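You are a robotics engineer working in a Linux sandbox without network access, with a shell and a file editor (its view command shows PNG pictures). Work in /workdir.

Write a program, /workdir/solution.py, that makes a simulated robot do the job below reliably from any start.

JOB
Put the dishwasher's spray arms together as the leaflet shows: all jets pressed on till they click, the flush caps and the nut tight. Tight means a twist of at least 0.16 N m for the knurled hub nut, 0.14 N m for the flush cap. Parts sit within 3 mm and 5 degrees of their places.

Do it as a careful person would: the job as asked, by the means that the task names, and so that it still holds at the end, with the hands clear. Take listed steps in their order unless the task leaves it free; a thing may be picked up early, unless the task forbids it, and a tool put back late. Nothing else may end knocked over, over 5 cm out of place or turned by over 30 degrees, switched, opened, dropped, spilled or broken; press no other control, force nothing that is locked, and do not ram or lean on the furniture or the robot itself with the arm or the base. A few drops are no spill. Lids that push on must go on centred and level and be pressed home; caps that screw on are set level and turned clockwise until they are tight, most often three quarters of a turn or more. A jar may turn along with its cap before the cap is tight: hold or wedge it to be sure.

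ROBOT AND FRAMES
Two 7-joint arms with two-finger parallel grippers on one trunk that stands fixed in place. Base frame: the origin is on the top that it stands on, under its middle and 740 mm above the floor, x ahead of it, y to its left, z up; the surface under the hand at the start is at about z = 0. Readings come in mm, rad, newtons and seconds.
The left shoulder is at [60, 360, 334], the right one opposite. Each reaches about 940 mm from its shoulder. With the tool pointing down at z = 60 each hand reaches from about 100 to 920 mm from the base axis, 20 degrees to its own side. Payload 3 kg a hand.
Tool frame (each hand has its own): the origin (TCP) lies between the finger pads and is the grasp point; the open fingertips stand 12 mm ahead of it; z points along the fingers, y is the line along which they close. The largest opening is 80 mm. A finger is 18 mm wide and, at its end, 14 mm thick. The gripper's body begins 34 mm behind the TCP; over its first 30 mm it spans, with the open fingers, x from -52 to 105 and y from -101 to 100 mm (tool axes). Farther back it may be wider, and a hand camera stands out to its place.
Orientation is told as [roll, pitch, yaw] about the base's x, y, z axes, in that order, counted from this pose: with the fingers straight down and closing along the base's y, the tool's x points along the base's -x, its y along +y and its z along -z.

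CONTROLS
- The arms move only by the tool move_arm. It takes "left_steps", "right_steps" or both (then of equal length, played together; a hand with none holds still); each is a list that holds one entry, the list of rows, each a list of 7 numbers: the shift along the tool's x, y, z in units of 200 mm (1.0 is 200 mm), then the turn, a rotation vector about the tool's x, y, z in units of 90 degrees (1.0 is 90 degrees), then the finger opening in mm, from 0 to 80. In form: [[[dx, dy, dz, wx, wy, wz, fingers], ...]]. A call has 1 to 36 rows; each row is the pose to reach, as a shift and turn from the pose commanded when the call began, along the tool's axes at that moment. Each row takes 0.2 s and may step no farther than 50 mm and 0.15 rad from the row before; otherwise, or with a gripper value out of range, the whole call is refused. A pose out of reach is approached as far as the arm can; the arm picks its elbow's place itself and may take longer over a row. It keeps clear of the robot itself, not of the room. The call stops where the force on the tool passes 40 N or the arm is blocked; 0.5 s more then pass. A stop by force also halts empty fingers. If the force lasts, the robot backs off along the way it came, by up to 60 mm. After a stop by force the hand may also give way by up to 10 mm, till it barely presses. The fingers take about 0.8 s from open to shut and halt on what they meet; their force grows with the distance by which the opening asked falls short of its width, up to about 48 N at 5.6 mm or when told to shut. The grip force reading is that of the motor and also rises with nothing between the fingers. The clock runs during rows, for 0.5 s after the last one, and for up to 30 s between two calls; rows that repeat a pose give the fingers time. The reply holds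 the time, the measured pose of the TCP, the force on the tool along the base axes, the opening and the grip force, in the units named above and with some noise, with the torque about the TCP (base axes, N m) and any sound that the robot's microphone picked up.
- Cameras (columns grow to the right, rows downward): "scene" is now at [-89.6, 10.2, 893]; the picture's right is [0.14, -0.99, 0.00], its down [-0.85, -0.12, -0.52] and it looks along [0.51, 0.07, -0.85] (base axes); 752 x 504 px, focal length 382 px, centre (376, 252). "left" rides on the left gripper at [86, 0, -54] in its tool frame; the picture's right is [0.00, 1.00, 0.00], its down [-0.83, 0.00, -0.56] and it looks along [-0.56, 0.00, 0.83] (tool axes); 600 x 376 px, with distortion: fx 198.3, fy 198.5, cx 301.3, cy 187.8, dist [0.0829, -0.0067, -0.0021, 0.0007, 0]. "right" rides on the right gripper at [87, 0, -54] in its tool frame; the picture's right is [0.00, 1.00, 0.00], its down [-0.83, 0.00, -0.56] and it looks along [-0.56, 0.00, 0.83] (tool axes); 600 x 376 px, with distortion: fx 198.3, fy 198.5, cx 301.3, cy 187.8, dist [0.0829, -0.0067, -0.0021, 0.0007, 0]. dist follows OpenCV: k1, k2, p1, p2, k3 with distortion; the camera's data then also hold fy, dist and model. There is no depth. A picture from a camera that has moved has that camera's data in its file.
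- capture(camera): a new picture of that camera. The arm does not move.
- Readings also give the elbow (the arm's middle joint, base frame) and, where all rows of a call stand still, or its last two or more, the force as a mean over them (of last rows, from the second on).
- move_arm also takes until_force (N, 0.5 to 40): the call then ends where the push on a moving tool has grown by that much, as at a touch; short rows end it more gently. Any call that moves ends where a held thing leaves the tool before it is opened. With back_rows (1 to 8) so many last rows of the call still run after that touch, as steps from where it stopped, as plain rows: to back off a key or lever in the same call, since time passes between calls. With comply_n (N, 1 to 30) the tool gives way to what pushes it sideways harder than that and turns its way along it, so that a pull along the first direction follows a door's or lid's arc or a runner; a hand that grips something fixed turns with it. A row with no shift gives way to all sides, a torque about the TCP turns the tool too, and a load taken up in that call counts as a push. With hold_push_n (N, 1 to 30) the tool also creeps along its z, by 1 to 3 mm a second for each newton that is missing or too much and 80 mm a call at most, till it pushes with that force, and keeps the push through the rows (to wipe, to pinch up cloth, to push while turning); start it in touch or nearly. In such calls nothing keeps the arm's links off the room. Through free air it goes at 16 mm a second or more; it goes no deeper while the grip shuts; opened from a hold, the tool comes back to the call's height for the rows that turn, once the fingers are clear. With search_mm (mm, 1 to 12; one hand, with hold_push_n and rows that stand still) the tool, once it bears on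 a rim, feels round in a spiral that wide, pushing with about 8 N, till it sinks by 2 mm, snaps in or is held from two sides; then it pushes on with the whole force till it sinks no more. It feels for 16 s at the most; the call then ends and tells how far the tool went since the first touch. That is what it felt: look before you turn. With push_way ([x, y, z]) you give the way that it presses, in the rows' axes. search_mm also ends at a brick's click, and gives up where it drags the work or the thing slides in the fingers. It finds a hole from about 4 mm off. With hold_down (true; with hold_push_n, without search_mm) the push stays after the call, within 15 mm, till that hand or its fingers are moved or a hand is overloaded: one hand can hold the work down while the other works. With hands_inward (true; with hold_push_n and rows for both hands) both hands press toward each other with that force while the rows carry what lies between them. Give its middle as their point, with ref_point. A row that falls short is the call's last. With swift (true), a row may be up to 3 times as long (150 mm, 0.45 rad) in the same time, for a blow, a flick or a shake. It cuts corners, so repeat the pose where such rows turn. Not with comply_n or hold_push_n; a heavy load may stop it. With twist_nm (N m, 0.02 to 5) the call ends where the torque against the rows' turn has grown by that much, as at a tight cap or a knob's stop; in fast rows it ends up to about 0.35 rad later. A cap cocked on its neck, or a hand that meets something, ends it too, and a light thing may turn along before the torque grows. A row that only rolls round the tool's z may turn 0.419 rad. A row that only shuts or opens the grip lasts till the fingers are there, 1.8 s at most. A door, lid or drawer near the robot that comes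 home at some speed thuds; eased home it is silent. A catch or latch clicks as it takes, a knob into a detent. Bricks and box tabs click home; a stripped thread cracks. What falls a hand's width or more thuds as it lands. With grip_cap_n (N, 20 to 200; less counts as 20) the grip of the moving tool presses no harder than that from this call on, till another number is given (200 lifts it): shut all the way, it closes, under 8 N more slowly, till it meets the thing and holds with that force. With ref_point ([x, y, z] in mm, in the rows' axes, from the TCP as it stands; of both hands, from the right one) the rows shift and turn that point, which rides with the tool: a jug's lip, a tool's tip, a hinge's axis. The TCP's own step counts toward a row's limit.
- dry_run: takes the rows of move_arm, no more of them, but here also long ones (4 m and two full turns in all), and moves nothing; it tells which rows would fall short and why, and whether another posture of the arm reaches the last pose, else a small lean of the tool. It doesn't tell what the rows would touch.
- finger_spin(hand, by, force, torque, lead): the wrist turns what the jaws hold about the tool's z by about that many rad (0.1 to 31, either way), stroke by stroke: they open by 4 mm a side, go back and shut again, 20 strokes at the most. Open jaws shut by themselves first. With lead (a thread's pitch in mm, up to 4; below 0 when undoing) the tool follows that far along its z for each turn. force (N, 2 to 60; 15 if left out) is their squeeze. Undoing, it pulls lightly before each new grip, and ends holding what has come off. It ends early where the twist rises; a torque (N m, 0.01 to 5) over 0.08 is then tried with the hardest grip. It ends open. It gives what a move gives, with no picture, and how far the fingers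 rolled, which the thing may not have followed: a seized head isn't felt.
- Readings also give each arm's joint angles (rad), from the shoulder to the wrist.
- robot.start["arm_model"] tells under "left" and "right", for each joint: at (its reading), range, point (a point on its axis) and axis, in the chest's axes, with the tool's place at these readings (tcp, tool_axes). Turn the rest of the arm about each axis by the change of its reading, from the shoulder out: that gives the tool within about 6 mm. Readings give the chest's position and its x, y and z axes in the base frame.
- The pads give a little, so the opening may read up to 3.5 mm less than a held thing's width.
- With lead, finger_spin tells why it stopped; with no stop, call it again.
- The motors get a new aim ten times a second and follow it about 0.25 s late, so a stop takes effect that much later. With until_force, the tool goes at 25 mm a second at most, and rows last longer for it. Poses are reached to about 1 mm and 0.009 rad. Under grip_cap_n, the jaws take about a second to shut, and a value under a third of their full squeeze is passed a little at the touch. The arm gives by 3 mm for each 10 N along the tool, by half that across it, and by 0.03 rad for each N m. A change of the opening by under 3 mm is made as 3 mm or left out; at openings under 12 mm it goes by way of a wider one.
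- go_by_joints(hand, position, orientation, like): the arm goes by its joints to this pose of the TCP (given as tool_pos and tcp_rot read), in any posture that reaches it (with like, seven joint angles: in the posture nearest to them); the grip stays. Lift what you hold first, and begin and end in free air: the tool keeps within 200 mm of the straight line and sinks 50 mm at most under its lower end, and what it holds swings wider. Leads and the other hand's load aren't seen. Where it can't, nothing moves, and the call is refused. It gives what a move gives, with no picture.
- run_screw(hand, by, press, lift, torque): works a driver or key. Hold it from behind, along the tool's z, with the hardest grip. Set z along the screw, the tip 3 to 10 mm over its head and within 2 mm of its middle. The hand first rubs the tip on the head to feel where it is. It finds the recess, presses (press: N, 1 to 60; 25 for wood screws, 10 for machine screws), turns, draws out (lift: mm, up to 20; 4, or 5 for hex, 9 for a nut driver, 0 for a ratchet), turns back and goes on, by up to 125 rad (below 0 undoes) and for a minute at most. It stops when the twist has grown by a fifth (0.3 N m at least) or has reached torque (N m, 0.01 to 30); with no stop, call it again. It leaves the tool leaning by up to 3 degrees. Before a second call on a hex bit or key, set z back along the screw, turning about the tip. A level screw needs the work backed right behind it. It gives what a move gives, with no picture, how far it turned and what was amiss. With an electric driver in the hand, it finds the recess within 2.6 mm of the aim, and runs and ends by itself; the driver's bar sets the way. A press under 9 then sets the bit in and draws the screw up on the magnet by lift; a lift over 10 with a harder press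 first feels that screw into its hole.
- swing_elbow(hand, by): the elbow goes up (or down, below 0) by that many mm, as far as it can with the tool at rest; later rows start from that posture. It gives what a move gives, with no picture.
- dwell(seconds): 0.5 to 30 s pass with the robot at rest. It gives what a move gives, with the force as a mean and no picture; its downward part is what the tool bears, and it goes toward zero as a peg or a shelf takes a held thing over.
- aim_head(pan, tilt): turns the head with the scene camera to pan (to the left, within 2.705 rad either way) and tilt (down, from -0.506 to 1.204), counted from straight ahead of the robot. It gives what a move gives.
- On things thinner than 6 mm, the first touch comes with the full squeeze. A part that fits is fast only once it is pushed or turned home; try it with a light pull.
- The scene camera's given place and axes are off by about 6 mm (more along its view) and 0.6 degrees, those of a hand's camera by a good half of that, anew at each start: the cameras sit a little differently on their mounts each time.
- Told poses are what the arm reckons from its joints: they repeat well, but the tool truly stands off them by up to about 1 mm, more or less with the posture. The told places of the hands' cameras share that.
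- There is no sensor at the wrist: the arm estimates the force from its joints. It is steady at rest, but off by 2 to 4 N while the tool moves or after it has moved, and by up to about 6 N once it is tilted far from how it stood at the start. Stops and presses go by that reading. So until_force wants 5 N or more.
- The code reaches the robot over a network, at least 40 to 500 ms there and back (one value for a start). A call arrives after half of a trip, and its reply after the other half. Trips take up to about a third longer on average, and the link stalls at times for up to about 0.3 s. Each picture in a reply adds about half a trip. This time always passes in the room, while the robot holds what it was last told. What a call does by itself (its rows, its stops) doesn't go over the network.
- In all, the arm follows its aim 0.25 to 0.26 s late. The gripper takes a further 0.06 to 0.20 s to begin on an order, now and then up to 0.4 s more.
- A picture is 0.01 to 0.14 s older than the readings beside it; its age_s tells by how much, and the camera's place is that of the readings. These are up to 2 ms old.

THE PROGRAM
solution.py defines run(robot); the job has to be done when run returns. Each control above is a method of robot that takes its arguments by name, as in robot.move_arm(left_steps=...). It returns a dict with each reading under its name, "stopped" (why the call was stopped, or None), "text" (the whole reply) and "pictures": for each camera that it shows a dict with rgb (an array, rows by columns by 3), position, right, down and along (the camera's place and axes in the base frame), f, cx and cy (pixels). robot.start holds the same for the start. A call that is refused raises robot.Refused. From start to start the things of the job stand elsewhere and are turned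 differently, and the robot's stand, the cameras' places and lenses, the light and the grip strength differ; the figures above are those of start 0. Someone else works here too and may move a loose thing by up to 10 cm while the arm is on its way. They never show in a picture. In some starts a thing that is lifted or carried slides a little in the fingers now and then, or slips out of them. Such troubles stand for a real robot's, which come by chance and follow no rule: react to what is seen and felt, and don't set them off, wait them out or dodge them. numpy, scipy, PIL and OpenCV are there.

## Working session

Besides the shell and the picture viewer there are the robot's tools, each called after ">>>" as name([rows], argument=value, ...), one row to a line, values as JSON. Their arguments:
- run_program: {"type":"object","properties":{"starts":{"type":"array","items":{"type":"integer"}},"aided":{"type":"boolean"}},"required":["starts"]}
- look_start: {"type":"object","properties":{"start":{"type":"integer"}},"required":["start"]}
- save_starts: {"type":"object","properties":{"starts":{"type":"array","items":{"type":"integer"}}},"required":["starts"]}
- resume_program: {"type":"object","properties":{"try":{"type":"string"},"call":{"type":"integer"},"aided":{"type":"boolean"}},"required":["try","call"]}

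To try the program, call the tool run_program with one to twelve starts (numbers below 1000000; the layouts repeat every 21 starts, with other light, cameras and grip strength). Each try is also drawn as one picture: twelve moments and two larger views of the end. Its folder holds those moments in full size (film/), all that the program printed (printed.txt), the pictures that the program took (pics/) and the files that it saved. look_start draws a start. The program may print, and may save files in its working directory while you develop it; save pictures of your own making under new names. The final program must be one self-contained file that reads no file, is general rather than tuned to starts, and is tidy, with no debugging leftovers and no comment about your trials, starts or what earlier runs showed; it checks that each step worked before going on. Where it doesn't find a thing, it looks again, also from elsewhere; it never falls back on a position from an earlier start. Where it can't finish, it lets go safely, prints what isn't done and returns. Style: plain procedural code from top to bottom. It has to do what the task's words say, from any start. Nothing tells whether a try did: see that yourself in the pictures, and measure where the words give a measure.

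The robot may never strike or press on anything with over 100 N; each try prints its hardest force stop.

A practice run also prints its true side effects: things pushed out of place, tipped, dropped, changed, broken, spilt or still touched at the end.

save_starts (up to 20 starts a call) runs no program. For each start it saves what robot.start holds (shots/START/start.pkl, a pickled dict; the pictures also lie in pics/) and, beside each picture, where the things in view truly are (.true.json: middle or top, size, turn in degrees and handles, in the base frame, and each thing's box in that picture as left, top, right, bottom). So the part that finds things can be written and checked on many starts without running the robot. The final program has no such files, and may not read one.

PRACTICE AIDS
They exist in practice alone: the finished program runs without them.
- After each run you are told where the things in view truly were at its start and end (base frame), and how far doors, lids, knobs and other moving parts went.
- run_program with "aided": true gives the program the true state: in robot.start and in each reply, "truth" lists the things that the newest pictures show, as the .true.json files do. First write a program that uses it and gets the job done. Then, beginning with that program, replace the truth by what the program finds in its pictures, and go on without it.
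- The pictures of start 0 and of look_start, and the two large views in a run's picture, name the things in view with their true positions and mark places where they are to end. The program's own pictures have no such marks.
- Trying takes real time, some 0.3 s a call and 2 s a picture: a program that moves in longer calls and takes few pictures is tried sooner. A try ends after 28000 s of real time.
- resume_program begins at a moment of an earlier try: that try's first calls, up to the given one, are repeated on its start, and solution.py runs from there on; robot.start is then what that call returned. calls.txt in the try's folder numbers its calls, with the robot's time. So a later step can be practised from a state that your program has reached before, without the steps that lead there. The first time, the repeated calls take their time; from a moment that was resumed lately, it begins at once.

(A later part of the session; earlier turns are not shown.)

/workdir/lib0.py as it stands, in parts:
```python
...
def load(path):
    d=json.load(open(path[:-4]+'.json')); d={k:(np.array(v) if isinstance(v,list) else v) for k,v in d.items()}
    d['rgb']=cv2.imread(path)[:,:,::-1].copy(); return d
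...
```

```bash
cd /workdir && grep -A62 "===== put on the hub seal" runs/019_start3/printed.txt | cut -c1-200; echo; echo ------; grep -A140 "===== put on the washer" runs/019_start8/printed.txt | grep -v "lower\|closer" | cut -c1-200 | head -60
```

```text
[  538.3 #429] ===== put on the hub seal (cpu 16)
[  545.1 #436] closer hub seal [ 351.95 -255.79   12.  ] tri [ 351.97 -255.71   11.84] 0.13
[  548.8 #437] lower  right [ 351.95 -255.79   36.4 ] [0. 0. 0.] -> -0.40 p=[ 351.9 -256.1   36. ] F=[1.6, -0.8, 0.1] Tz=-0.01 w=43.5 gf=0.1
[  548.8 #438] closer hub seal [ 351.95 -255.79   12.  ] tri [ 351.81 -255.62   12.41] 0.24
[  550.3 #439] lower  right [ 351.95 -255.79   24.4 ] [0. 0. 0.] -> 0.00 p=[ 351.8 -255.5   24.4] F=[0.1, 1.2, 1.7] Tz=-0.05 w=43.5 gf=0.0
[  551.5 #440] fingers  right 0 -> None p=[ 351.8 -255.5   24.4] F=[0.1, 1.2, 1.9] Tz=-0.05 w=29.0 gf=11.5
[  551.5 #440] grasp  right hub seal [ 351.95 -255.79   12.  ] [ 351.95 -255.79   24.4 ] [0. 0. 0.] -> True 
[  555.8 #443] HELD hub seal true-assumed [ 0.   0.8 -0. ] tilt 0
[  555.8 #443] locate_arm  right 0 -> ({..},{..}) arm=[482.3 133.6] 88.4
[  555.8 #443] check_load {..} right -> [0.52 1.51] 
[  560.0 #444] lower  right [482.13 132.1   64.9 ] [-0.  0.  0.] -> -0.10 p=[482.9 132.3  64.8] F=[0.5, 1.1, 2.7] Tz=-0.09 w=33.8 gf=21.0
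[  563.0 #449] HELD hub seal true-assumed [-0.5 -1.5 -0.9] tilt 0
[  566.1 #450] lower  right [482.13 132.1   41.4 ] [-0.  0.  0.] -> -0.80 p=[482.2 132.1  40.6] F=[0.2, -0.6, 1.8] Tz=-0.07 w=33.8 gf=22.1
[  567.1 #451] fingers  right 41.80 -> None p=[481.8 131.8  40.5] F=[1.5, 0.0, 1.6] Tz=-0.14 w=41.9 gf=0.0
[  568.2 #453] locate_arm  right 0 -> ({..},{..}) arm=[482.9 133.9] 88.4
[  574.4 #456] lower  right [482.93 133.94  50.4 ] [0. 0. 0.] -> 12.50 p=[483.4 134.4  62.9] F=[1.0, 0.8, 2.3] Tz=-0.17 w=17.9 gf=0.1
[  575.7 #457] lower  right [482.93 133.94  40.4 ] [0. 0. 0.] -> 22.10 p=[483.7 134.   62.5] F=[0.4, 0.1, 2.0] Tz=-0.15 w=17.9 gf=0.2
[  575.7 #457] feel_top  right [482.93 133.94  32.  ] 18 -> 18.10 p=[483.7 134.   62.5] F=[0.4, 0.1, 2.0] Tz=-0.15 w=17.9 gf=0.2
put on the hub seal: its top is 18.1 mm off the height it should have
[  576.6 #459] locate_arm  right 0 -> ({..},{..}) arm=[482.4 133.7] 88.4
[  581.4 #461] lower  right [482.4  133.71  50.4 ] [0. 0. 0.] -> 12.70 p=[482.6 134.5  63.1] F=[-0.7, -1.8, 3.1] Tz=-0.19 w=17.9 gf=0.7
[  582.7 #462] lower  right [482.4  133.71  40.4 ] [0. 0. 0.] -> 22.60 p=[482.8 134.4  63. ] F=[0.1, -1.7, 2.3] Tz=-0.17 w=17.9 gf=0.3
[  582.7 #462] feel_top  right [482.4  133.71  32.  ] 18 -> 18.60 p=[482.8 134.4  63. ] F=[0.1, -1.7, 2.3] Tz=-0.17 w=17.9 gf=0.3
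put on the hub seal: its top is 18.6 mm off the height it should have
[  583.6 #464] locate_arm  right 0 -> ({..},{..}) arm=[482.7 133.6] 88.4
[  588.3 #466] lower  right [482.72 133.63  50.4 ] [0. 0. 0.] -> 11.70 p=[482.6 133.6  62.1] F=[-0.8, -1.6, 1.6] Tz=-0.04 w=17.9 gf=0.4
[  589.6 #467] lower  right [482.72 133.63  40.4 ] [0. 0. 0.] -> 21.60 p=[482.8 133.7  62. ] F=[0.4, -1.1, 0.9] Tz=-0.22 w=17.9 gf=0.0
[  589.6 #467] feel_top  right [482.72 133.63  32.  ] 18 -> 17.60 p=[482.8 133.7  62. ] F=[0.4, -1.1, 0.9] Tz=-0.22 w=17.9 gf=0.0
put on the hub seal: its top is 17.6 mm off the height it should have
[  590.5 #469] locate_arm  right 0 -> ({..},{..}) arm=[483.3 134.1] 88.4
[  595.2 #471] lower  right [483.31 134.1   50.4 ] [0. 0. 0.] -> 13.00 p=[483.6 135.   63.4] F=[-0.6, -0.7, 2.9] Tz=-0.15 w=17.9 gf=0.4
[  596.5 #472] lower  right [483.31 134.1   40.4 ] [0. 0. 0.] -> 22.80 p=[483.8 134.8  63.2] F=[-0.7, -1.3, 3.5] Tz=-0.09 w=17.9 gf=0.2
[  596.5 #472] feel_top  right [483.31 134.1   32.  ] 18 -> 18.80 p=[483.8 134.8  63.2] F=[-0.7, -1.3, 3.5] Tz=-0.09 w=17.9 gf=0.2
put on the hub seal: its top is 18.8 mm off the height it should have
[  597.4 #474] locate_arm  right 0 -> ({..},{..}) arm=[482.9 134.3] 88.4
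[  602.2 #476] lower  right [482.85 134.31  50.4 ] [0. 0. 0.] -> 12.40 p=[483.6 134.5  62.8] F=[2.2, -1.2, 1.9] Tz=-0.12 w=17.9 gf=0.1
[  603.5 #477] lower  right [482.85 134.31  40.4 ] [0. 0. 0.] -> 22.10 p=[483.5 134.2  62.5] F=[2.1, -0.9, 1.5] Tz=-0.09 w=17.9 gf=0.8
[  603.5 #477] feel_top  right [482.85 134.31  32.  ] 18 -> 18.10 p=[483.5 134.2  62.5] F=[2.1, -0.9, 1.5] Tz=-0.09 w=17.9 gf=0.8
put on the hub seal: its top is 18.1 mm off the height it should have
[  604.5 #479] locate_arm  right 0 -> ({..},{..}) arm=[482.8 134.1] 88.3
[  610.0 #481] lower  right [482.75 134.09  50.4 ] [0. 0. 0.] -> -0.10 p=[483.2 133.7  50.3] F=[0.3, -0.9, 3.1] Tz=0.0 w=17.9 gf=0.0
[  612.3 #482] lower  right [482.75 134.09  40.4 ] [0. 0. 0.] -> 4.70 p=[483.4 134.1  45.1] F=[-0.3, 0.6, 2.9] Tz=-0.08 w=17.9 gf=0.1
[  612.3 #482] feel_top  right [482.75 134.09  32.  ] 18 -> 0.70 p=[483.4 134.1  45.1] F=[-0.3, 0.6, 2.9] Tz=-0.08 w=17.9 gf=0.1
[  613.4 #483] ===== put on the rinse arm (cpu 18)
[  618.3 #489] closer rinse arm [ 468.3  -185.25    4.  ] tri [ 468.95 -185.54    3.05] 0.27
[  621.6 #490] lower  right [ 468.3  -185.25   40.4 ] [-0.06  0.    0.  ] -> -0.10 p=[ 468.9 -185.6   40.3] F=[2.3, -0.2, -0.3] Tz=0.09 w=47.8 gf=0.0
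[  626.5 #495] lower  right [ 468.3  -185.25   24.9 ] [-0.06  0.    0.  ] -> -0.20 p=[ 468.5 -185.1   24.7] F=[2.2, 0.9, 1.6] Tz=-0.09 w=47.8 gf=0.0
[  628.0 #496] fingers  right 0 -> None p=[ 468.4 -184.9   24.6] F=[1.9, 0.8, 1.9] Tz=-0.12 w=39.6 gf=36.0
[  628.0 #496] grasp  right rinse arm [ 468.3  -185.25    4.  ] [ 468.3  -185.25   24.9 ] [-0.06  0.    0.  ] -> True 
[  631.7 #499] HELD rinse arm true-assumed [-0.5 -0.2 -0.6] tilt 0
[  631.7 #499] locate_arm  right 0 -> ({..},{..}) arm=[482.3 134.3] 88.4
[  631.7 #499] check_load {..} right -> [-0.07  1.41] 
[  634.3 #500] lower  right [482.42 132.86  73.1 ] [-0.03  0.    0.  ] -> 0.30 p=[483.6 131.9  73.4] F=[0.1, 0.9, -0.6] Tz=-0.02 w=39.6 gf=35.7
[  635.0 #502] HELD rinse arm true-assumed [-0.2 -1.5 -0.3] tilt 0
[  637.9 #503] lower  right [482.42 132.86  52.6 ] [-0.03  0.    0.  ] -> 0.30 p=[482.5 133.4  52.9] F=[0.5, -0.7, 0.0] Tz=-0.12 w=39.6 gf=35.8
[  638.9 #504] fingers  right 47.60 -> None p=[482.6 133.4  53. ] F=[0.4, -0.7, 2.1] Tz=-0.09 w=47.6 gf=0.1
[  640.1 #506] locate_arm  right 0 -> ({..},{..}) arm=[482.8 134.4] 88.4
[  642.9 #507] lower  right [482.76 134.38  66.4 ] [0. 0. 0.] -> -0.10 p=[482.5 135.1  66.3] F=[2.6, -0.1, 1.7] Tz=-0.03 w=17.7 gf=0.1
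[  645.0 #508] lower  right [482.76 134.38  56.4 ] [0. 0. 0.] -> 4.20 p=[483.  134.   60.6] F=[0.0, -0.3, 2.4] Tz=0.0 w=17.7 gf=1.1
[  645.0 #508] feel_top  right [482.76 134.38  48.  ] 18 -> 0.20 p=[483.  134.   60.6] F=[0.0, -0.3, 2.4] Tz=0.0 w=17.7 gf=1.1
[  646.1 #509] ===== put on the washer (cpu 19)
[  651.7 #515] closer washer [ 406.07 -258.8    12.  ] tri [ 406.   -258.82   11.94] 0.15
[  655.0 #516] lower  right [ 406.07 -258.8    36.4 ] [0. 0. 0.] -> 0.40 p=[ 406.6 -258.5   36.8] F=[0.1, 0.0, 2.8] Tz=-0.08 w=37.5 gf=0.1

------
[  725.0 #507] ===== put on the washer (cpu 18)
[  729.3 #510] SWING right [0.531, -0.213, -0.7, 2.904, -0.346, 0.426, 0.161] -> [0.531, -0.213, -0.698, 2.902, -0.346, 0.426, 0.162] [399.8, -387.0, 131.2]
[  743.5 #522] fingers  right 0 -> None p=[ 393.3 -417.9   24.7] F=[2.0, 1.3, 1.5] Tz=0.12 w=28.9 gf=17.1
[  743.5 #522] grasp  right washer [ 393.51 -418.19   12.  ] [ 393.51 -418.19   24.4 ] [0. 0. 0.] -> True 
[  746.0 #524] SWING right [0.632, -0.138, -0.894, 2.915, -0.335, 0.325, 0.059] -> [0.625, -0.143, -0.89, 2.915, -0.342, 0.328, 0.065] [393.0, -417.3, 110.6]
[  749.2 #526] HELD bearing washer true-assumed [-1.4  0.1  0.4] tilt 0
[  749.2 #526] locate_arm  right 0 -> ({..},{..}) arm=[441.5 -35.9] 85.7
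put on the washer: the washer has slid in the fingers [-2.82 -1.51]
[  760.7 #530] fingers  right 37.10 -> None p=[ 393.3 -418.    24.7] F=[1.1, 0.6, 1.5] Tz=0.12 w=37.0 gf=0.0
[  763.3 #532] SWING right [0.695, -0.15, -0.97, 2.908, -0.377, 0.344, 0.087] -> [0.698, -0.148, -0.974, 2.908, -0.37, 0.342, 0.08] [393.0, -418.5, 110.0]
[  766.6 #535] SWING right [0.607, -0.255, -0.904, 2.902, -0.478, 0.442, 0.159] -> [0.257, -0.194, -0.489, 2.916, -0.229, 0.405, -0.014] [393.2, -417.5, 130.0]
[  776.9 #543] fingers  right 0 -> None p=[ 393.6 -418.6   24.1] F=[0.4, 1.0, 1.3] Tz=0.05 w=29.1 gf=17.6
[  776.9 #543] grasp  right washer [ 393.25 -418.89   12.  ] [ 393.25 -418.89   24.4 ] [0. 0. 0.] -> True 
[  781.6 #546] HELD bearing washer true-assumed [-1.1 -0.2  0.2] tilt 0
[  781.6 #546] locate_arm  right 0 -> ({..},{..}) arm=[441.6 -35.9] 85.7
put on the washer: the washer has slid in the fingers [-3.98 -1.78]
[  793.4 #550] fingers  right 37.10 -> None p=[ 393.5 -418.8   24.2] F=[0.6, -0.1, 0.3] Tz=-0.04 w=37.0 gf=0.0
[  796.0 #552] SWING right [0.476, -0.122, -0.723, 2.918, -0.257, 0.318, -0.002] -> [0.475, -0.12, -0.721, 2.918, -0.255, 0.318, -0.003] [393.0, -419.1, 110.1]
[  798.5 #555] SWING right [0.422, -0.209, -0.684, 2.909, -0.335, 0.417, 0.063] -> [0.421, -0.211, -0.684, 2.909, -0.335, 0.421, 0.061] [393.5, -418.9, 129.8]
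[  811.9 #567] fingers  right 0 -> None p=[ 393.2 -419.8   25.2] F=[0.0, 0.9, 0.6] Tz=0.11 w=28.9 gf=16.8
[  811.9 #567] grasp  right washer [ 393.31 -419.73   12.  ] [ 393.31 -419.73   24.4 ] [0. 0. 0.] -> True 
[  815.1 #569] SWING right [0.578, -0.124, -0.833, 2.908, -0.3, 0.332, 0.033] -> [0.578, -0.124, -0.833, 2.909, -0.3, 0.332, 0.033] [394.0, -419.6, 109.4]
[  819.0 #571] HELD bearing washer true-assumed [-1.5 -0.4 -0.2] tilt 0
[  819.0 #571] locate_arm  right 0 -> ({..},{..}) arm=[441.4 -35.9] 85.7
put on the washer: the washer has slid in the fingers [-4.08 -3.61]
[  831.2 #575] fingers  right 36.90 -> None p=[ 393.7 -419.9   25.1] F=[0.7, 0.3, 0.6] Tz=0.06 w=36.9 gf=0.1
[  833.8 #577] SWING right [0.672, -0.143, -0.949, 2.909, -0.372, 0.332, 0.08] -> [0.674, -0.141, -0.951, 2.909, -0.365, 0.332, 0.075] [393.3, -420.1, 109.6]
[  836.9 #580] SWING right [0.592, -0.248, -0.887, 2.899, -0.466, 0.447, 0.147] -> [0.182, -0.185, -0.408, 2.913, -0.194, 0.41, -0.042] [393.5, -419.7, 130.2]
[  850.6 #592] fingers  right 0 -> None p=[ 393.2 -420.7   24.7] F=[0.3, 0.3, 1.2] Tz=0.07 w=29.1 gf=17.0
[  850.6 #592] grasp  right washer [ 393.41 -421.     12.  ] [ 393.41 -421.     24.4 ] [0. 0. 0.] -> True 
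[  855.9 #595] HELD bearing washer true-assumed [-1.  -0.2 -0.1] tilt 1
[  855.9 #595] locate_arm  right 0 -> ({..},{..}) arm=[441.5 -36. ] 85.7
put on the washer: the washer has slid in the fingers [-3.12 -1.55]
[  869.2 #599] fingers  right 36.90 -> None p=[ 393.3 -421.7   24.7] F=[0.0, -0.2, 0.1] Tz=0.06 w=37.0 gf=0.2
[  882.1 #610] fingers  right 0 -> None p=[ 393.4 -422.8   24.7] F=[0.4, 1.2, 0.6] Tz=0.0 w=28.9 gf=16.6
[  882.1 #610] grasp  right washer [ 393.67 -422.5    12.  ] [ 393.67 -422.5    24.4 ] [0. 0. 0.] -> True 
[  884.5 #612] SWING right [0.466, -0.113, -0.716, 2.911, -0.223, 0.328, -0.031] -> [0.461, -0.113, -0.71, 2.911, -0.225, 0.326, -0.03] [393.0, -422.7, 109.4]
[  887.8 #614] HELD bearing washer true-assumed [-0.7 -0.5  0.4] tilt 0
[  887.8 #614] locate_arm  right 0 -> ({..},{..}) arm=[441.3 -36. ] 85.7
put on the washer: the washer has slid in the fingers [-2.42 -2.49]
[  899.0 #618] fingers  right 36.90 -> None p=[ 393.4 -422.3   24.4] F=[1.5, 0.9, 0.4] Tz=-0.04 w=37.0 gf=0.0
[  901.5 #620] SWING right [0.524, -0.126, -0.787, 2.916, -0.284, 0.321, 0.01] -> [0.525, -0.124, -0.787, 2.915, -0.278, 0.321, 0.005] [392.4, -421.8, 109.7]
[  903.9 #623] SWING right [0.464, -0.22, -0.747, 2.901, -0.367, 0.431, 0.065] -> [0.468, -0.218, -0.749, 2.901, -0.363, 0.431, 0.061] [394.4, -423.3, 130.5]
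[  906.4 #626] SWING right [0.527, -0.218, -0.621, 2.927, -0.335, 0.414, 0.232] -> [0.531, -0.22, -0.625, 2.927, -0.33, 0.414, 0.225] [393.8, -362.5, 129.8]
[  918.4 #636] fingers  right 0 -> None p=[ 392.9 -424.2   25.1] F=[1.3, -0.1, 1.8] Tz=-0.05 w=28.9 gf=17.0
[  918.4 #636] grasp  right washer [ 393.37 -423.59   12.  ] [ 393.37 -423.59   24.4 ] [0. 0. 0.] -> True 
[  920.9 #638] SWING right [0.632, -0.141, -0.915, 2.911, -0.34, 0.33, 0.04] -> [0.63, -0.14, -0.913, 2.911, -0.339, 0.33, 0.04] [392.9, -423.9, 110.1]
[  924.0 #640] HELD bearing washer true-assumed [-1.4 -0.3  0.1] tilt 1
[  924.0 #640] locate_arm  right 0 -> ({..},{..}) arm=[441.6 -35.9] 85.7
put on the washer: the washer has slid in the fingers [-4.36 -3.15]
[  935.5 #644] fingers  right 36.90 -> None p=[ 393.2 -424.3   25. ] F=[0.2, 0.9, 0.3] Tz=-0.05 w=36.9 gf=0.0
[  938.1 #646] SWING right [0.686, -0.147, -0.979, 2.904, -0.365, 0.342, 0.054] -> [0.688, -0.145, -0.979, 2.904, -0.36, 0.34, 0.049] [392.8, -424.5, 110.0]
[  941.1 #649] SWING right [0.602, -0.244, -0.911, 2.896, -0.464, 0.442, 0.134] -> [0.232, -0.185, -0.478, 2.911, -0.209, 0.407, -0.042] [393.9, -423.3, 129.3]
[  955.0 #661] fingers  right 0 -> None p=[ 394.1 -425.3   24.4] F=[1.2, 0.1, 1.4] Tz=-0.03 w=28.9 gf=16.7
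[  955.0 #661] grasp  right washer [ 393.85 -425.     12.  ] [ 393.85 -425.     24.4 ] [0. 0. 0.] -> True 
[  959.4 #664] HELD bearing washer true-assumed [-1.7 -0.1 -1. ] tilt 1
[  959.4 #664] locate_arm  right 0 -> ({..},{..}) arm=[441.7 -36. ] 85.7
put on the washer: the washer has slid in the fingers [-3.61 -2.26]
[  972.7 #668] fingers  right 36.90 -> None p=[ 393.4 -425.4   24.5] F=[-0.2, 1.0, 1.3] Tz=-0.09 w=37.0 gf=0.0
[  975.1 #670] SWING right [0.405, -0.11, -0.658, 2.913, -0.22, 0.323, -0.042] -> [0.405, -0.11, -0.656, 2.911, -0.213, 0.323, -0.047] [393.3, -425.4, 110.0]
```

```bash
cd /workdir && grep -A45 "===== press on the white jet at -72" runs/019_start31/printed.txt | cut -c1-260; grep "SWING right" runs/019_start31/printed.txt | cut -c1-200 | head -20
```

```text
[ 1325.7 #768] ===== press on the white jet at -72 mm (cpu 21)
[ 1337.4 #775] closer white jet [404.64 403.59   4.  ] tri [403.83 403.62   4.84] 0.23
[ 1341.6 #776] lower  left [404.64 403.59  41.4 ] [0. 0. 0.] -> -0.70 p=[403.9 404.   40.7] F=[1.7, 0.6, 1.8] Tz=0.03 w=26.4 gf=0.1
[ 1345.1 #780] closer white jet [404.64 403.59   4.  ] tri [403.52 403.72   5.36] 0.18
[ 1348.5 #781] lower  left [404.64 403.59  20.9 ] [0. 0. 0.] -> -0.40 p=[404.6 403.4  20.5] F=[1.3, 0.6, 1.0] Tz=0.04 w=26.4 gf=0.0
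[ 1354.5 #782] fingers  left 0 -> None p=[404.6 403.4  20.5] F=[0.9, -0.5, 0.6] Tz=0.0 w=20.5 gf=37.5
[ 1355.9 #783] fingers  left 26.00 -> None p=[404.6 403.3  20.5] F=[0.6, 0.3, 0.5] Tz=-0.02 w=26.4 gf=0.0
[ 1355.9 #783] grasp  left white jet [404.64 403.59   4.  ] [404.64 403.59  20.9 ] [0. 0. 0.] -> False 
[ 1357.3 #784] lower  left [404.64 403.59  25.1 ] [0. 0. 0.] -> -0.40 p=[404.7 403.3  24.7] F=[0.9, -0.3, 0.5] Tz=-0.1 w=26.4 gf=0.0
[ 1358.7 #785] fingers  left 0 -> None p=[404.5 404.4  24.5] F=[1.1, -0.5, -0.4] Tz=-0.05 w=16.9 gf=36.9
[ 1358.7 #785] grasp  left white jet [404.64 403.59   4.  ] [404.64 403.59  25.1 ] [0. 0. 0.] -> True 
[ 1364.5 #788] HELD white rinse jet true-assumed [-1.2 -0.3 -0.4] tilt 1
[ 1364.5 #788] locate_arm  left 0 -> ({..},{..}) arm=[456.2 114.8] 94.8
[ 1367.5 #790] HELD white rinse jet true-assumed [-0.7  0.  -0.3] tilt 1
[ 1367.5 #790] check_load {..} left -> [ 1.47 -0.76] 
[ 1372.8 #791] EVENT {'stopped': 'stopped in row 5 (right hand): the arm was blocked (forearm on something outside); the commanded pose is now the measured one'} [476.7, -199.1, 171.2] [1.2, -2.0, 1.1] 0.0
[ 1375.1 #792] EVENT {'stopped': 'stopped in row 5 (right hand): the arm was blocked (forearm on something outside); the commanded pose is now the measured one'} [497.5, -188.1, 117.7] [-1.0, 0.8, 1.4] 0.0
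press on the white jet at -72 mm: the right hand did not get to [ 582. -117.  123.]: stopped in row 5 (right hand): the arm was blocked (forearm on something outside); the commanded pose is now the measured one
[ 1378.3 #793] SWING right [1.876, -1.161, -1.82, 2.47, -1.206, 0.71, 0.955] -> [2.62, -0.255, -2.311, 2.534, 0.691, 0.387, -0.356] [497.6, -187.8, 117.4]
[ 1387.7 #796] lower  left [357.79 -23.94  30.5 ] [0. 0. 0.] -> 0.20 p=[357.4 -23.7  30.7] F=[-0.3, 1.1, 1.9] Tz=0.17 w=16.9 gf=37.0
[ 1390.2 #797] lower  left [357.79 -23.94  19.  ] [0. 0. 0.] -> 1.60 p=[357.9 -24.   20.6] F=[0.9, 1.2, 1.4] Tz=0.04 w=16.9 gf=37.3
[ 1391.5 #798] fingers  left 24.90 -> None p=[357.9 -24.1  20.5] F=[0.3, 0.9, 0.2] Tz=0.0 w=24.9 gf=0.1
[ 1399.4 #805] closer white jet [358.81 -24.72   0.  ] tri [358.19 -24.86   0.77] 0.12
[ 1403.9 #806] lower  left [358.81 -24.72  37.4 ] [0. 0. 0.] -> 0.50 p=[358.6 -25.2  37.9] F=[1.5, -0.4, 1.3] Tz=0.0 w=24.9 gf=0.0
[ 1408.7 #811] closer white jet [358.81 -24.72   0.  ] tri [358.45 -24.76   0.3 ] 0.17
[ 1411.8 #812] lower  left [358.81 -24.72  16.9 ] [0. 0. 0.] -> 0.30 p=[358.6 -25.1  17.2] F=[0.3, -0.1, 3.0] Tz=0.01 w=24.9 gf=0.1
[ 1413.2 #813] fingers  left 0 -> None p=[358.5 -25.   17.1] F=[0.4, -0.2, 2.8] Tz=0.02 w=17.4 gf=36.4
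[ 1413.2 #813] grasp  left white jet [358.81 -24.72   0.  ] [358.81 -24.72  16.9 ] [0. 0. 0.] -> True 
[ 1416.9 #816] HELD white rinse jet true-assumed [-1.1  0.4 -0.3] tilt 0
[ 1416.9 #816] locate_arm  left 0 -> ({..},{..}) arm=[456.3 114.8] 94.8
[ 1419.2 #818] HELD white rinse jet true-assumed [-0.8 -0.4  0.5] tilt 0
[ 1419.2 #818] check_load {..} left -> [ 1.18 -0.74] 
[ 1426.3 #820] lower  right [581.85 132.78  72.7 ] [0.   0.   0.45] -> 0.00 p=[580.2 133.5  72.7] F=[2.4, 1.5, -0.7] Tz=0.4 w=0.0 gf=29.1
[ 1429.8 #821] lower  left [384.23 109.54  75.1 ] [0. 0. 0.] -> 0.60 p=[384.5 109.1  75.7] F=[1.1, 0.6, 2.6] Tz=0.02 w=17.4 gf=37.4
[ 1431.0 #823] HELD white rinse jet true-assumed [-1.5  0.2  0.6] tilt 0
[ 1433.8 #824] lower  left [384.23 109.54  66.1 ] [0. 0. 0.] -> 0.60 p=[383.9 109.3  66.7] F=[2.4, -0.1, 1.5] Tz=-0.03 w=17.4 gf=37.4
[ 1439.8 #829] EVENT {'heard': 'snap'} [384.5, 108.5, 64.3] [-2.0, 2.7, 23.3] 17.4
[ 1441.1 #830] press  left {'left': '1.00', 'right': '0.57'} -> True p=[383.7 109.3  65.8] F=[2.2, -0.5, -1.7] Tz=-0.11 w=17.4 gf=36.3
[ 1443.0 #831] fingers  left 25.40 -> None p=[383.6 109.2  65.9] F=[0.8, 0.0, -0.4] Tz=-0.13 w=25.3 gf=0.1
[ 1447.8 #833] EVENT {'stopped': 'stopped in row 8 (right hand): the arm was blocked (forearm on something outside); the commanded pose is now the measured one'} [578.7, -39.9, 124.7] [0.8, -1.9, -1.7] 0.0
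press on the white jet at -72 mm: the right hand did not get to [ 582. -117.  123.]: stopped in row 8 (right hand): the arm was blocked (forearm on something outside); the commanded pose is now the measured one
[ 1450.3 #834] SWING right [2.36, -1.374, -1.794, 2.046, -1.311, 0.86, 1.127] -> [2.806, -0.63, -2.314, 2.154, -0.077, 0.354, 0.401] [578.6, -39.8, 125.0]
[ 1455.1 #837] locate_arm  left 0 -> ({..},{..}) arm=[456.3 114.7] 94.8
[ 1464.1 #841] lower  right [581.82 132.84  72.7 ] [0.   0.   0.45] -> -1.00 p=[581.4 132.7  71.7] F=[1.0, -0.5, 0.4] Tz=0.37 w=0.0 gf=29.0
[ 1468.3 #843] lower  left [384.54 108.61  83.4 ] [0. 0. 0.] -> 0.10 p=[385.  108.8  83.5] F=[0.3, 0.9, 1.4] Tz=0.04 w=0.0 gf=26.1
[ 1470.6 #844] lower  left [384.54 108.61  73.4 ] [0. 0. 0.] -> 3.50 p=[384.8 108.   76.9] F=[1.3, 1.0, 0.1] Tz=-0.11 w=0.0 gf=26.8
[  874.1 #505] SWING right [0.871, -0.178, -0.67, 2.976, -0.354, 0.326, 0.548] -> [0.869, -0.175, -0.667, 2.974, -0.351, 0.325, 0.546] [361.7, -264.6, 109.7]
[  976.7 #562] SWING right [0.923, -0.028, -0.681, 2.822, -0.054, 0.346, 0.291] -> [0.922, -0.028, -0.677, 2.822, -0.054, 0.344, 0.291] [417.2, -266.2, 110.0]
[ 1028.5 #593] SWING right [0.916, 0.122, -0.661, 2.651, 0.199, 0.403, 0.075] -> [0.915, 0.124, -0.658, 2.651, 0.202, 0.401, 0.072] [472.7, -268.1, 110.1]
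[ 1084.3 #622] SWING right [0.871, -0.562, -0.656, 2.852, -0.463, 0.805, 0.625] -> [0.497, -0.476, -0.239, 2.868, -0.155, 0.742, 0.4] [385.8, -263.6, 218.4]
[ 1378.3 #793] SWING right [1.876, -1.161, -1.82, 2.47, -1.206, 0.71, 0.955] -> [2.62, -0.255, -2.311, 2.534, 0.691, 0.387, -0.356] [497.6, -187.8, 117.4]
[ 1450.3 #834] SWING right [2.36, -1.374, -1.794, 2.046, -1.311, 0.86, 1.127] -> [2.806, -0.63, -2.314, 2.154, -0.077, 0.354, 0.401] [578.6, -39.8, 125.0]
[ 1488.5 #856] SWING right [2.37, -1.346, -1.812, 2.04, -1.278, 0.836, 1.121] -> [2.794, -0.648, -2.306, 2.149, -0.106, 0.361, 0.429] [579.5, -39.7, 123.3]
[ 1524.2 #876] SWING right [2.351, -1.44, -1.766, 2.035, -1.361, 0.916, 1.141] -> [2.349, -1.435, -1.768, 2.039, -1.36, 0.909, 1.152] [579.7, -40.3, 122.8]
[ 1528.3 #878] SWING right [2.347, -1.429, -1.768, 2.044, -1.36, 0.911, 1.154] -> [2.843, -0.611, -2.347, 2.157, -0.014, 0.353, 0.37] [577.6, -41.2, 123.0]
[ 1565.2 #899] SWING right [2.368, -1.346, -1.81, 2.046, -1.285, 0.833, 1.119] -> [2.852, -0.609, -2.351, 2.154, 0.007, 0.353, 0.342] [578.5, -38.8, 123.7]
[ 1603.5 #920] SWING right [2.351, -1.351, -1.806, 2.051, -1.283, 0.843, 1.107] -> [2.363, -1.319, -1.826, 2.053, -1.248, 0.812, 1.094] [578.2, -44.0, 122.7]
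[ 1611.6 #923] SWING right [2.396, -1.311, -1.834, 2.042, -1.248, 0.822, 1.114] -> [2.815, -0.649, -2.316, 2.143, -0.136, 0.374, 0.454] [574.3, -34.6, 119.6]
```

View /workdir/runs/019_start31/film.png

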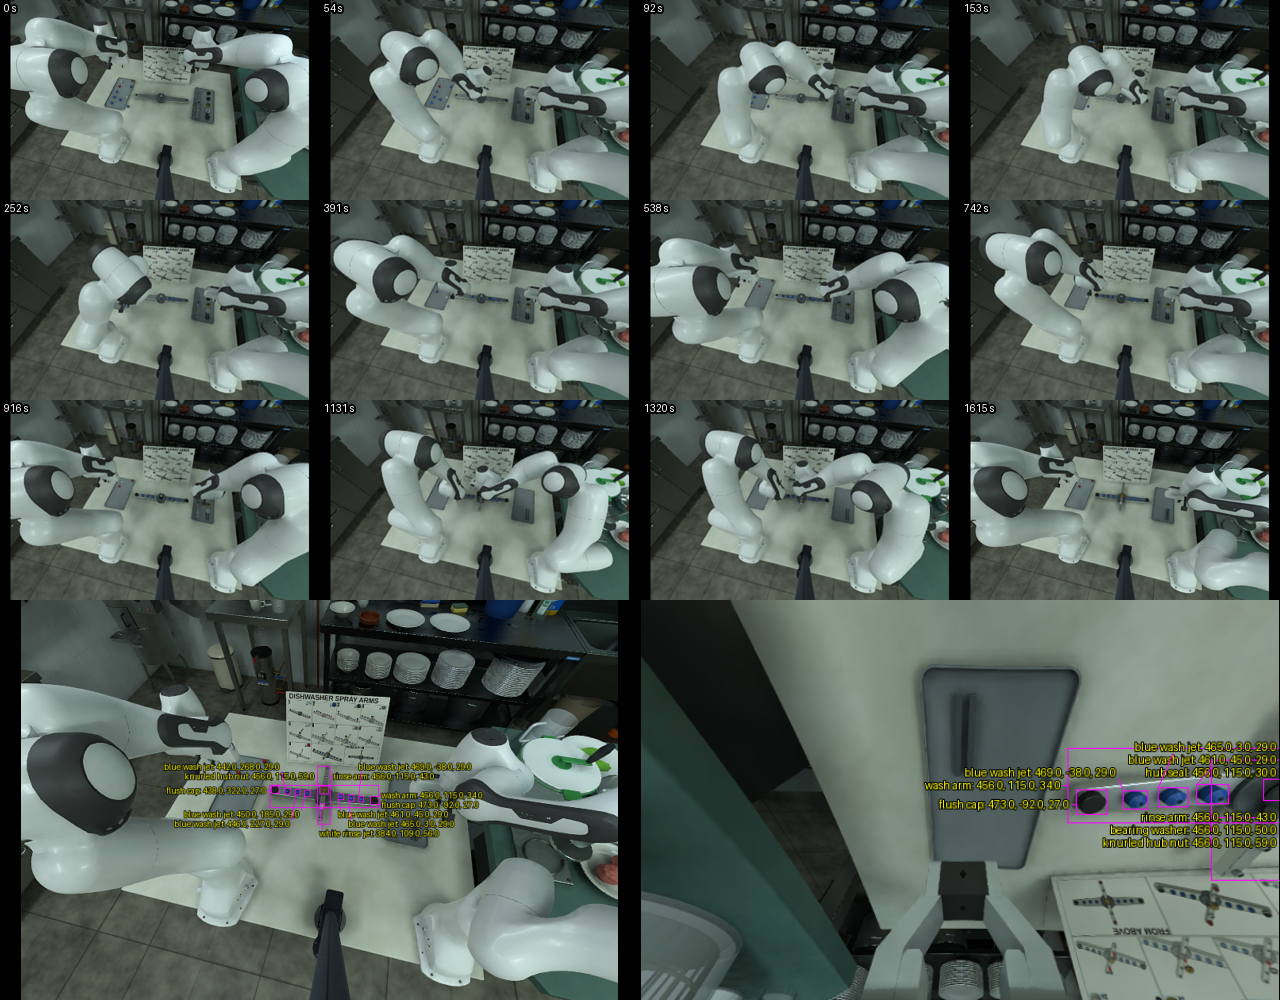

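```bash
cd /workdir && python3 - <<'E'
import pickle
s=pickle.load(open('shots/0/start.pkl','rb'))
for h in ('left','right'):
    print(h); m=s['arm_model'][h]
    print(m if not isinstance(m,dict) else '\n'.join(f'{k}: {v}' for k,v in m.items()))
E
grep -A16 "===== press on the blue jet at 70" runs/019_start32/printed.txt | cut -c1-330; for r in 0 31 33; do echo == $r; grep -B8 "has slid" runs/019_start$r/printed.txt | grep "HELD\|slid\|grasp"| cut -c1-200; done; grep -B3 -A3 "out of reach" runs/019_start28/printed.txt runs/019_start33/printed.txt | cut -c1-330
```

```text
left
at: [-0.15376, -0.36233, 0.00017, 2.44503, 0.00052, 1.05976, -0.15429]
range: [[-2.86234, 2.86234], [-1.72788, 1.72788], [-2.86234, 2.86234], [0.10472, 3.03687], [-2.86234, 2.86234], [-0.57596, 3.12414], [-3.64774, 2.07694]]
point: [[60.0, 360.0, 0.0], [60.0, 360.0, 0.0], [-50.7, 342.9, 295.5], [25.6, 354.6, 324.8], [396.3, 412.0, 208.6], [396.3, 412.0, 208.6], [483.2, 425.4, 101.5]]
axis: [[0.0, 0.0, -1.0], [-0.1531, 0.9882, 0.0], [0.3503, 0.0543, -0.9351], [-0.1528, 0.9883, 0.0001], [-0.8616, -0.1333, 0.4898], [-0.1531, 0.9882, -0.0003], [0.0008, 0.0005, 1.0]]
slides: [False, False, False, False, False, False, False]
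tcp: [483.1, 425.4, 1.5]
tool_axes: [[-1.0, 0.0006, 0.0008], [0.0006, 1.0, -0.0005], [-0.0008, -0.0005, -1.0]]
right
at: [0.43878, 0.30735, 0.07069, 1.75894, -0.02461, 1.07617, 0.51819]
range: [[-2.86234, 2.86234], [-1.72788, 1.72788], [-2.86234, 2.86234], [0.10472, 3.03687], [-2.86234, 2.86234], [-0.57596, 3.12414], [-3.64774, 2.07694]]
point: [[60.0, -360.0, 0.0], [60.0, -360.0, 0.0], [146.6, -319.4, 301.2], [215.1, -280.8, 276.3], [543.8, -95.9, 166.6], [543.8, -95.9, 166.6], [620.3, -52.3, 59.6]]
axis: [[0.0, 0.0, 1.0], [-0.4249, 0.9053, 0.0], [0.2739, 0.1286, 0.9531], [-0.4848, 0.8744, 0.0214], [0.7648, 0.4356, -0.4748], [-0.495, 0.8689, -0.0003], [0.0001, -0.0002, -1.0]]
slides: [False, False, False, False, False, False, False]
tcp: [620.3, -52.4, -40.4]
tool_axes: [[-1.0, 0.0003, -0.0001], [0.0003, 1.0, -0.0002], [0.0001, -0.0002, -1.0]]
[  179.6 #130] ===== press on the blue jet at 70 mm (cpu 8)
[  187.1 #136] closer blue jet [324.62 458.78   4.  ] tri [323.88 458.81   4.97] 0.22
[  190.7 #137] lower  left [324.62 458.78  41.4 ] [0. 0. 0.] -> 0.80 p=[324.2 458.5  42.2] F=[-1.5, 1.9, 0.1] Tz=-0.13 w=27.9 gf=0.0
[  191.6 #139] closer blue jet [324.62 458.78   4.  ] tri [323.87 458.86   5.02] 0.26
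[  194.1 #140] lower  left [324.62 458.78  20.9 ] [0. 0. 0.] -> 0.10 p=[324.6 458.7  21. ] F=[-1.8, 2.4, 0.1] Tz=0.07 w=27.9 gf=0.1
[  195.3 #141] fingers  left 0 -> None p=[324.5 458.7  21.1] F=[-1.7, 2.4, -0.1] Tz=0.07 w=19.8 gf=40.9
[  195.3 #141] grasp  left blue jet [324.62 458.78   4.  ] [324.62 458.78  20.9 ] [0. 0. 0.] -> True 
[  197.1 #142] EVENT {'reach': 'ched as far as the arm can: row 2 (row 2: joint 4 at its end (1 is at the shoulder); short by 24.0 mm and 0.07 rad)[[-1.021, 0.065, 0.522, 3.033, -0.447, 0.073, -0.049], [0.539, -0.555, -0.443, 2.885, -0.328, 0.799, 0.387]]'} [324.4, 459.1, 57.8] [-0.8, 2.2, 0.2] 19.8
press on the blue jet at 70 mm: the left hand did not get to [324. 459. 110.]: out of reach
[  198.0 #143] EVENT {'reach': 'ched as far as the arm can: row 1 (row 1: joint 4 at its end (1 is at the shoulder); short by 13.0 mm and 0.0 rad)[[-1.171, 0.059, 0.667, 3.033, -0.457, 0.082, -0.044], [0.539, -0.555, -0.443, 2.885, -0.328, 0.799, 0.387]]'} [324.5, 459.2, 59.6] [-1.9, 1.1, 0.7] 19.8
while clearing the hands: the left hand did not get to [324. 459. 110.]: out of reach
[  199.0 #144] EVENT {'reach': 'ched as far as the arm can: row 1 (row 1: joint 4 at its end (1 is at the shoulder); short by 15.0 mm and 0.0 rad)[[-1.169, 0.059, 0.667, 3.033, -0.457, 0.082, -0.044], [0.539, -0.555, -0.443, 2.885, -0.328, 0.799, 0.387]]'} [324.5, 459.0, 59.6] [-2.0, 1.1, 0.6] 19.8
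while clearing the hands: the left hand did not get to [324. 459. 110.]: out of reach
[  199.9 #145] EVENT {'reach': 'ched as far as the arm can: row 1 (row 1: joint 4 at its end (1 is at the shoulder); short by 15.0 mm and 0.0 rad)[[-1.169, 0.059, 0.667, 3.033, -0.457, 0.082, -0.044], [0.539, -0.555, -0.443, 2.885, -0.328, 0.799, 0.387]]'} [324.5, 459.0, 59.6] [-1.6, 0.8, 0.6] 19.8
while clearing the hands: the left hand did not get to [324. 459. 110.]: out of reach
[  201.4 #146] EVENT {'reach': 'ched as far as the arm can: row 1 (row 1: joint 4 at its end (1 is at the shoulder); short by 15.0 mm and 0.0 rad)[[-1.169, 0.059, 0.665, 3.033, -0.461, 0.082, -0.049], [0.539, -0.555, -0.443, 2.885, -0.328, 0.799, 0.387]]'} [324.5, 459.0, 59.5] [-1.2, 1.9, 1.2] 28.8
press on the blue jet at 70 mm: the left hand did not get to [324. 459. 110.]: out of reach
== 0
[  941.6 #722] grasp  left white jet [580.47 312.73   4.  ] [580.47 312.73  20.9 ] [0. 0. 0.] -> True 
[  944.5 #725] HELD white rinse jet true-assumed [ 3.   0.2 -3.4] tilt 0
[  945.7 #727] HELD white rinse jet true-assumed [ 3.3  0.1 -4.4] tilt 0
press on the white jet at 72 mm: the white jet has slid in the fingers [-2.35 -0.7 ]
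== 31
[  258.8 #153] grasp  left blue jet [324.52 366.94  -0.  ] [324.52 366.94  16.9 ] [0. 0. 0.] -> False 
[  271.1 #160] grasp  left blue jet [324.52 366.94  -0.  ] [324.52 362.44  16.9 ] [-1.57  0.    0.  ] -> True 
[  279.5 #164] HELD blue wash jet true-assumed [-0.2  0.3  0.7] tilt 0
press on the blue jet at 70 mm: the blue jet has slid in the fingers [3.24 0.25]
== 33
[ 1061.8 #769] grasp  left white jet [554.12 511.01   4.  ] [554.12 511.01  20.9 ] [0. 0. 0.] -> True 
[ 1067.5 #773] HELD white rinse jet true-assumed [-0.1 -0.2 -0.2] tilt 0
[ 1070.1 #776] HELD white rinse jet true-assumed [0.9 0.  0.4] tilt 0
press on the white jet at 72 mm: the white jet has slid in the fingers [3.52 1.18]
[ 1096.0 #795] grasp  left white jet [383.29 -18.65   4.  ] [383.29 -18.65  20.9 ] [0. 0. 0.] -> True 
[ 1100.5 #799] HELD white rinse jet true-assumed [ 1.7  0.6 -3.6] tilt 0
[ 1103.2 #802] HELD white rinse jet true-assumed [ 1.3  0.3 -4.4] tilt 0
press on the white jet at 72 mm: the white jet has slid in the fingers None
[ 1133.0 #823] grasp  left white jet [384.54 -18.58   4.  ] [384.54 -18.58  20.9 ] [0. 0. 0.] -> True 
[ 1137.5 #827] HELD white rinse jet true-assumed [ 3.   0.2 -4.4] tilt 1
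[ 1140.2 #830] HELD white rinse jet true-assumed [ 1.7  0.6 -4.7] tilt 0
press on the white jet at 72 mm: the white jet has slid in the fingers [-3.42  0.93]
runs/019_start28/printed.txt-[  660.0 #475] EVENT {'text': ['the right tool went since the first touch: [0.5, -3.0, -1.2]']} [474.5, 118.1, 54.3] [3.4, 2.1, 6.1] 39.4
runs/019_start28/printed.txt-[  660.9 #476] lower  right [474.5 118.1  52.9] [-0.04  0.    0.  ] -> 1.30 p=[474.4 118.2  54.2] F=[2.0, 0.7, 8.3] Tz=-0.02 w=39.4 gf=40.1
runs/019_start28/printed.txt-[  662.8 #477] fingers  right 47.40 -> None p=[474.3 118.   54.2] F=[-1.1, 0.4, -1.0] Tz=-0.01 w=47.4 gf=0.1
runs/019_start28/printed.txt:put on the rinse arm: the right hand did not get to [474. 118. 110.]: out of reach
runs/019_start28/printed.txt-[  664.6 #480] locate_arm  right 0 -> ({..},{..}) arm=[475.  118.5] 87.8
runs/019_start28/printed.txt-[  667.6 #481] lower  right [474.98 118.55  66.4 ] [0. 0. 0.] -> 0.10 p=[474.8 118.   66.5] F=[0.1, 1.2, 0.0] Tz=0.14 w=18.2 gf=0.0
runs/019_start28/printed.txt-[  669.7 #482] lower  right [474.98 118.55  56.4 ] [0. 0. 0.] -> 3.90 p=[474.7 118.2  60.3] F=[-0.8, 0.1, 1.9] Tz=0.04 w=18.6 gf=0.4
--
runs/019_start33/printed.txt-[  982.3 #709] press  left {'left': '1.00', 'right': '0.57'} -> True p=[426.6 120.7  64.7] F=[0.1, 0.2, 0.0] Tz=-0.15 w=17.3 gf=44.3
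runs/019_start33/printed.txt-[  983.8 #710] fingers  left 25.30 -> None p=[426.8 120.5  65.9] F=[-0.4, 1.1, 2.1] Tz=-0.13 w=25.5 gf=0.1
runs/019_start33/printed.txt-[  984.9 #711] EVENT {'reach': 'ched as far as the arm can: row 2 (row 2: the arm would meet the other arm; short by 21.0 mm and 0.0 rad)[[2.623, -0.387, -2.166, 2.555, -0.75, 0.476, 1.11], [0.269, 0.927, 0.485, 1.58, 0.0, 0.457, 0.525]]'} [426.4, 121.1, 88.8] [2.9, 1.8, -0.6] 25.5
runs/019_start33/printed.txt:press on the white jet at -72 mm: the left hand did not get to [427. 120. 110.]: out of reach
runs/019_start33/printed.txt-[  990.5 #714] SWING right [-0.351, 0.583, 0.703, 2.096, 0.152, 0.469, 0.11] -> [0.007, 0.482, 0.349, 2.072, 0.539, 0.536, -0.15] [622.6, -121.0, 122.9]
runs/019_start33/printed.txt-[  995.3 #716] SWING left [2.473, -0.368, -2.002, 2.564, -0.705, 0.527, 1.079] -> [2.784, -0.208, -2.269, 2.595, -0.377, 0.44, 0.848] [425.9, 120.2, 110.6]
runs/019_start33/printed.txt-[  996.3 #718] locate_arm  left 0 -> ({..},{..}) arm=[495.4 120.3] 89.4
```

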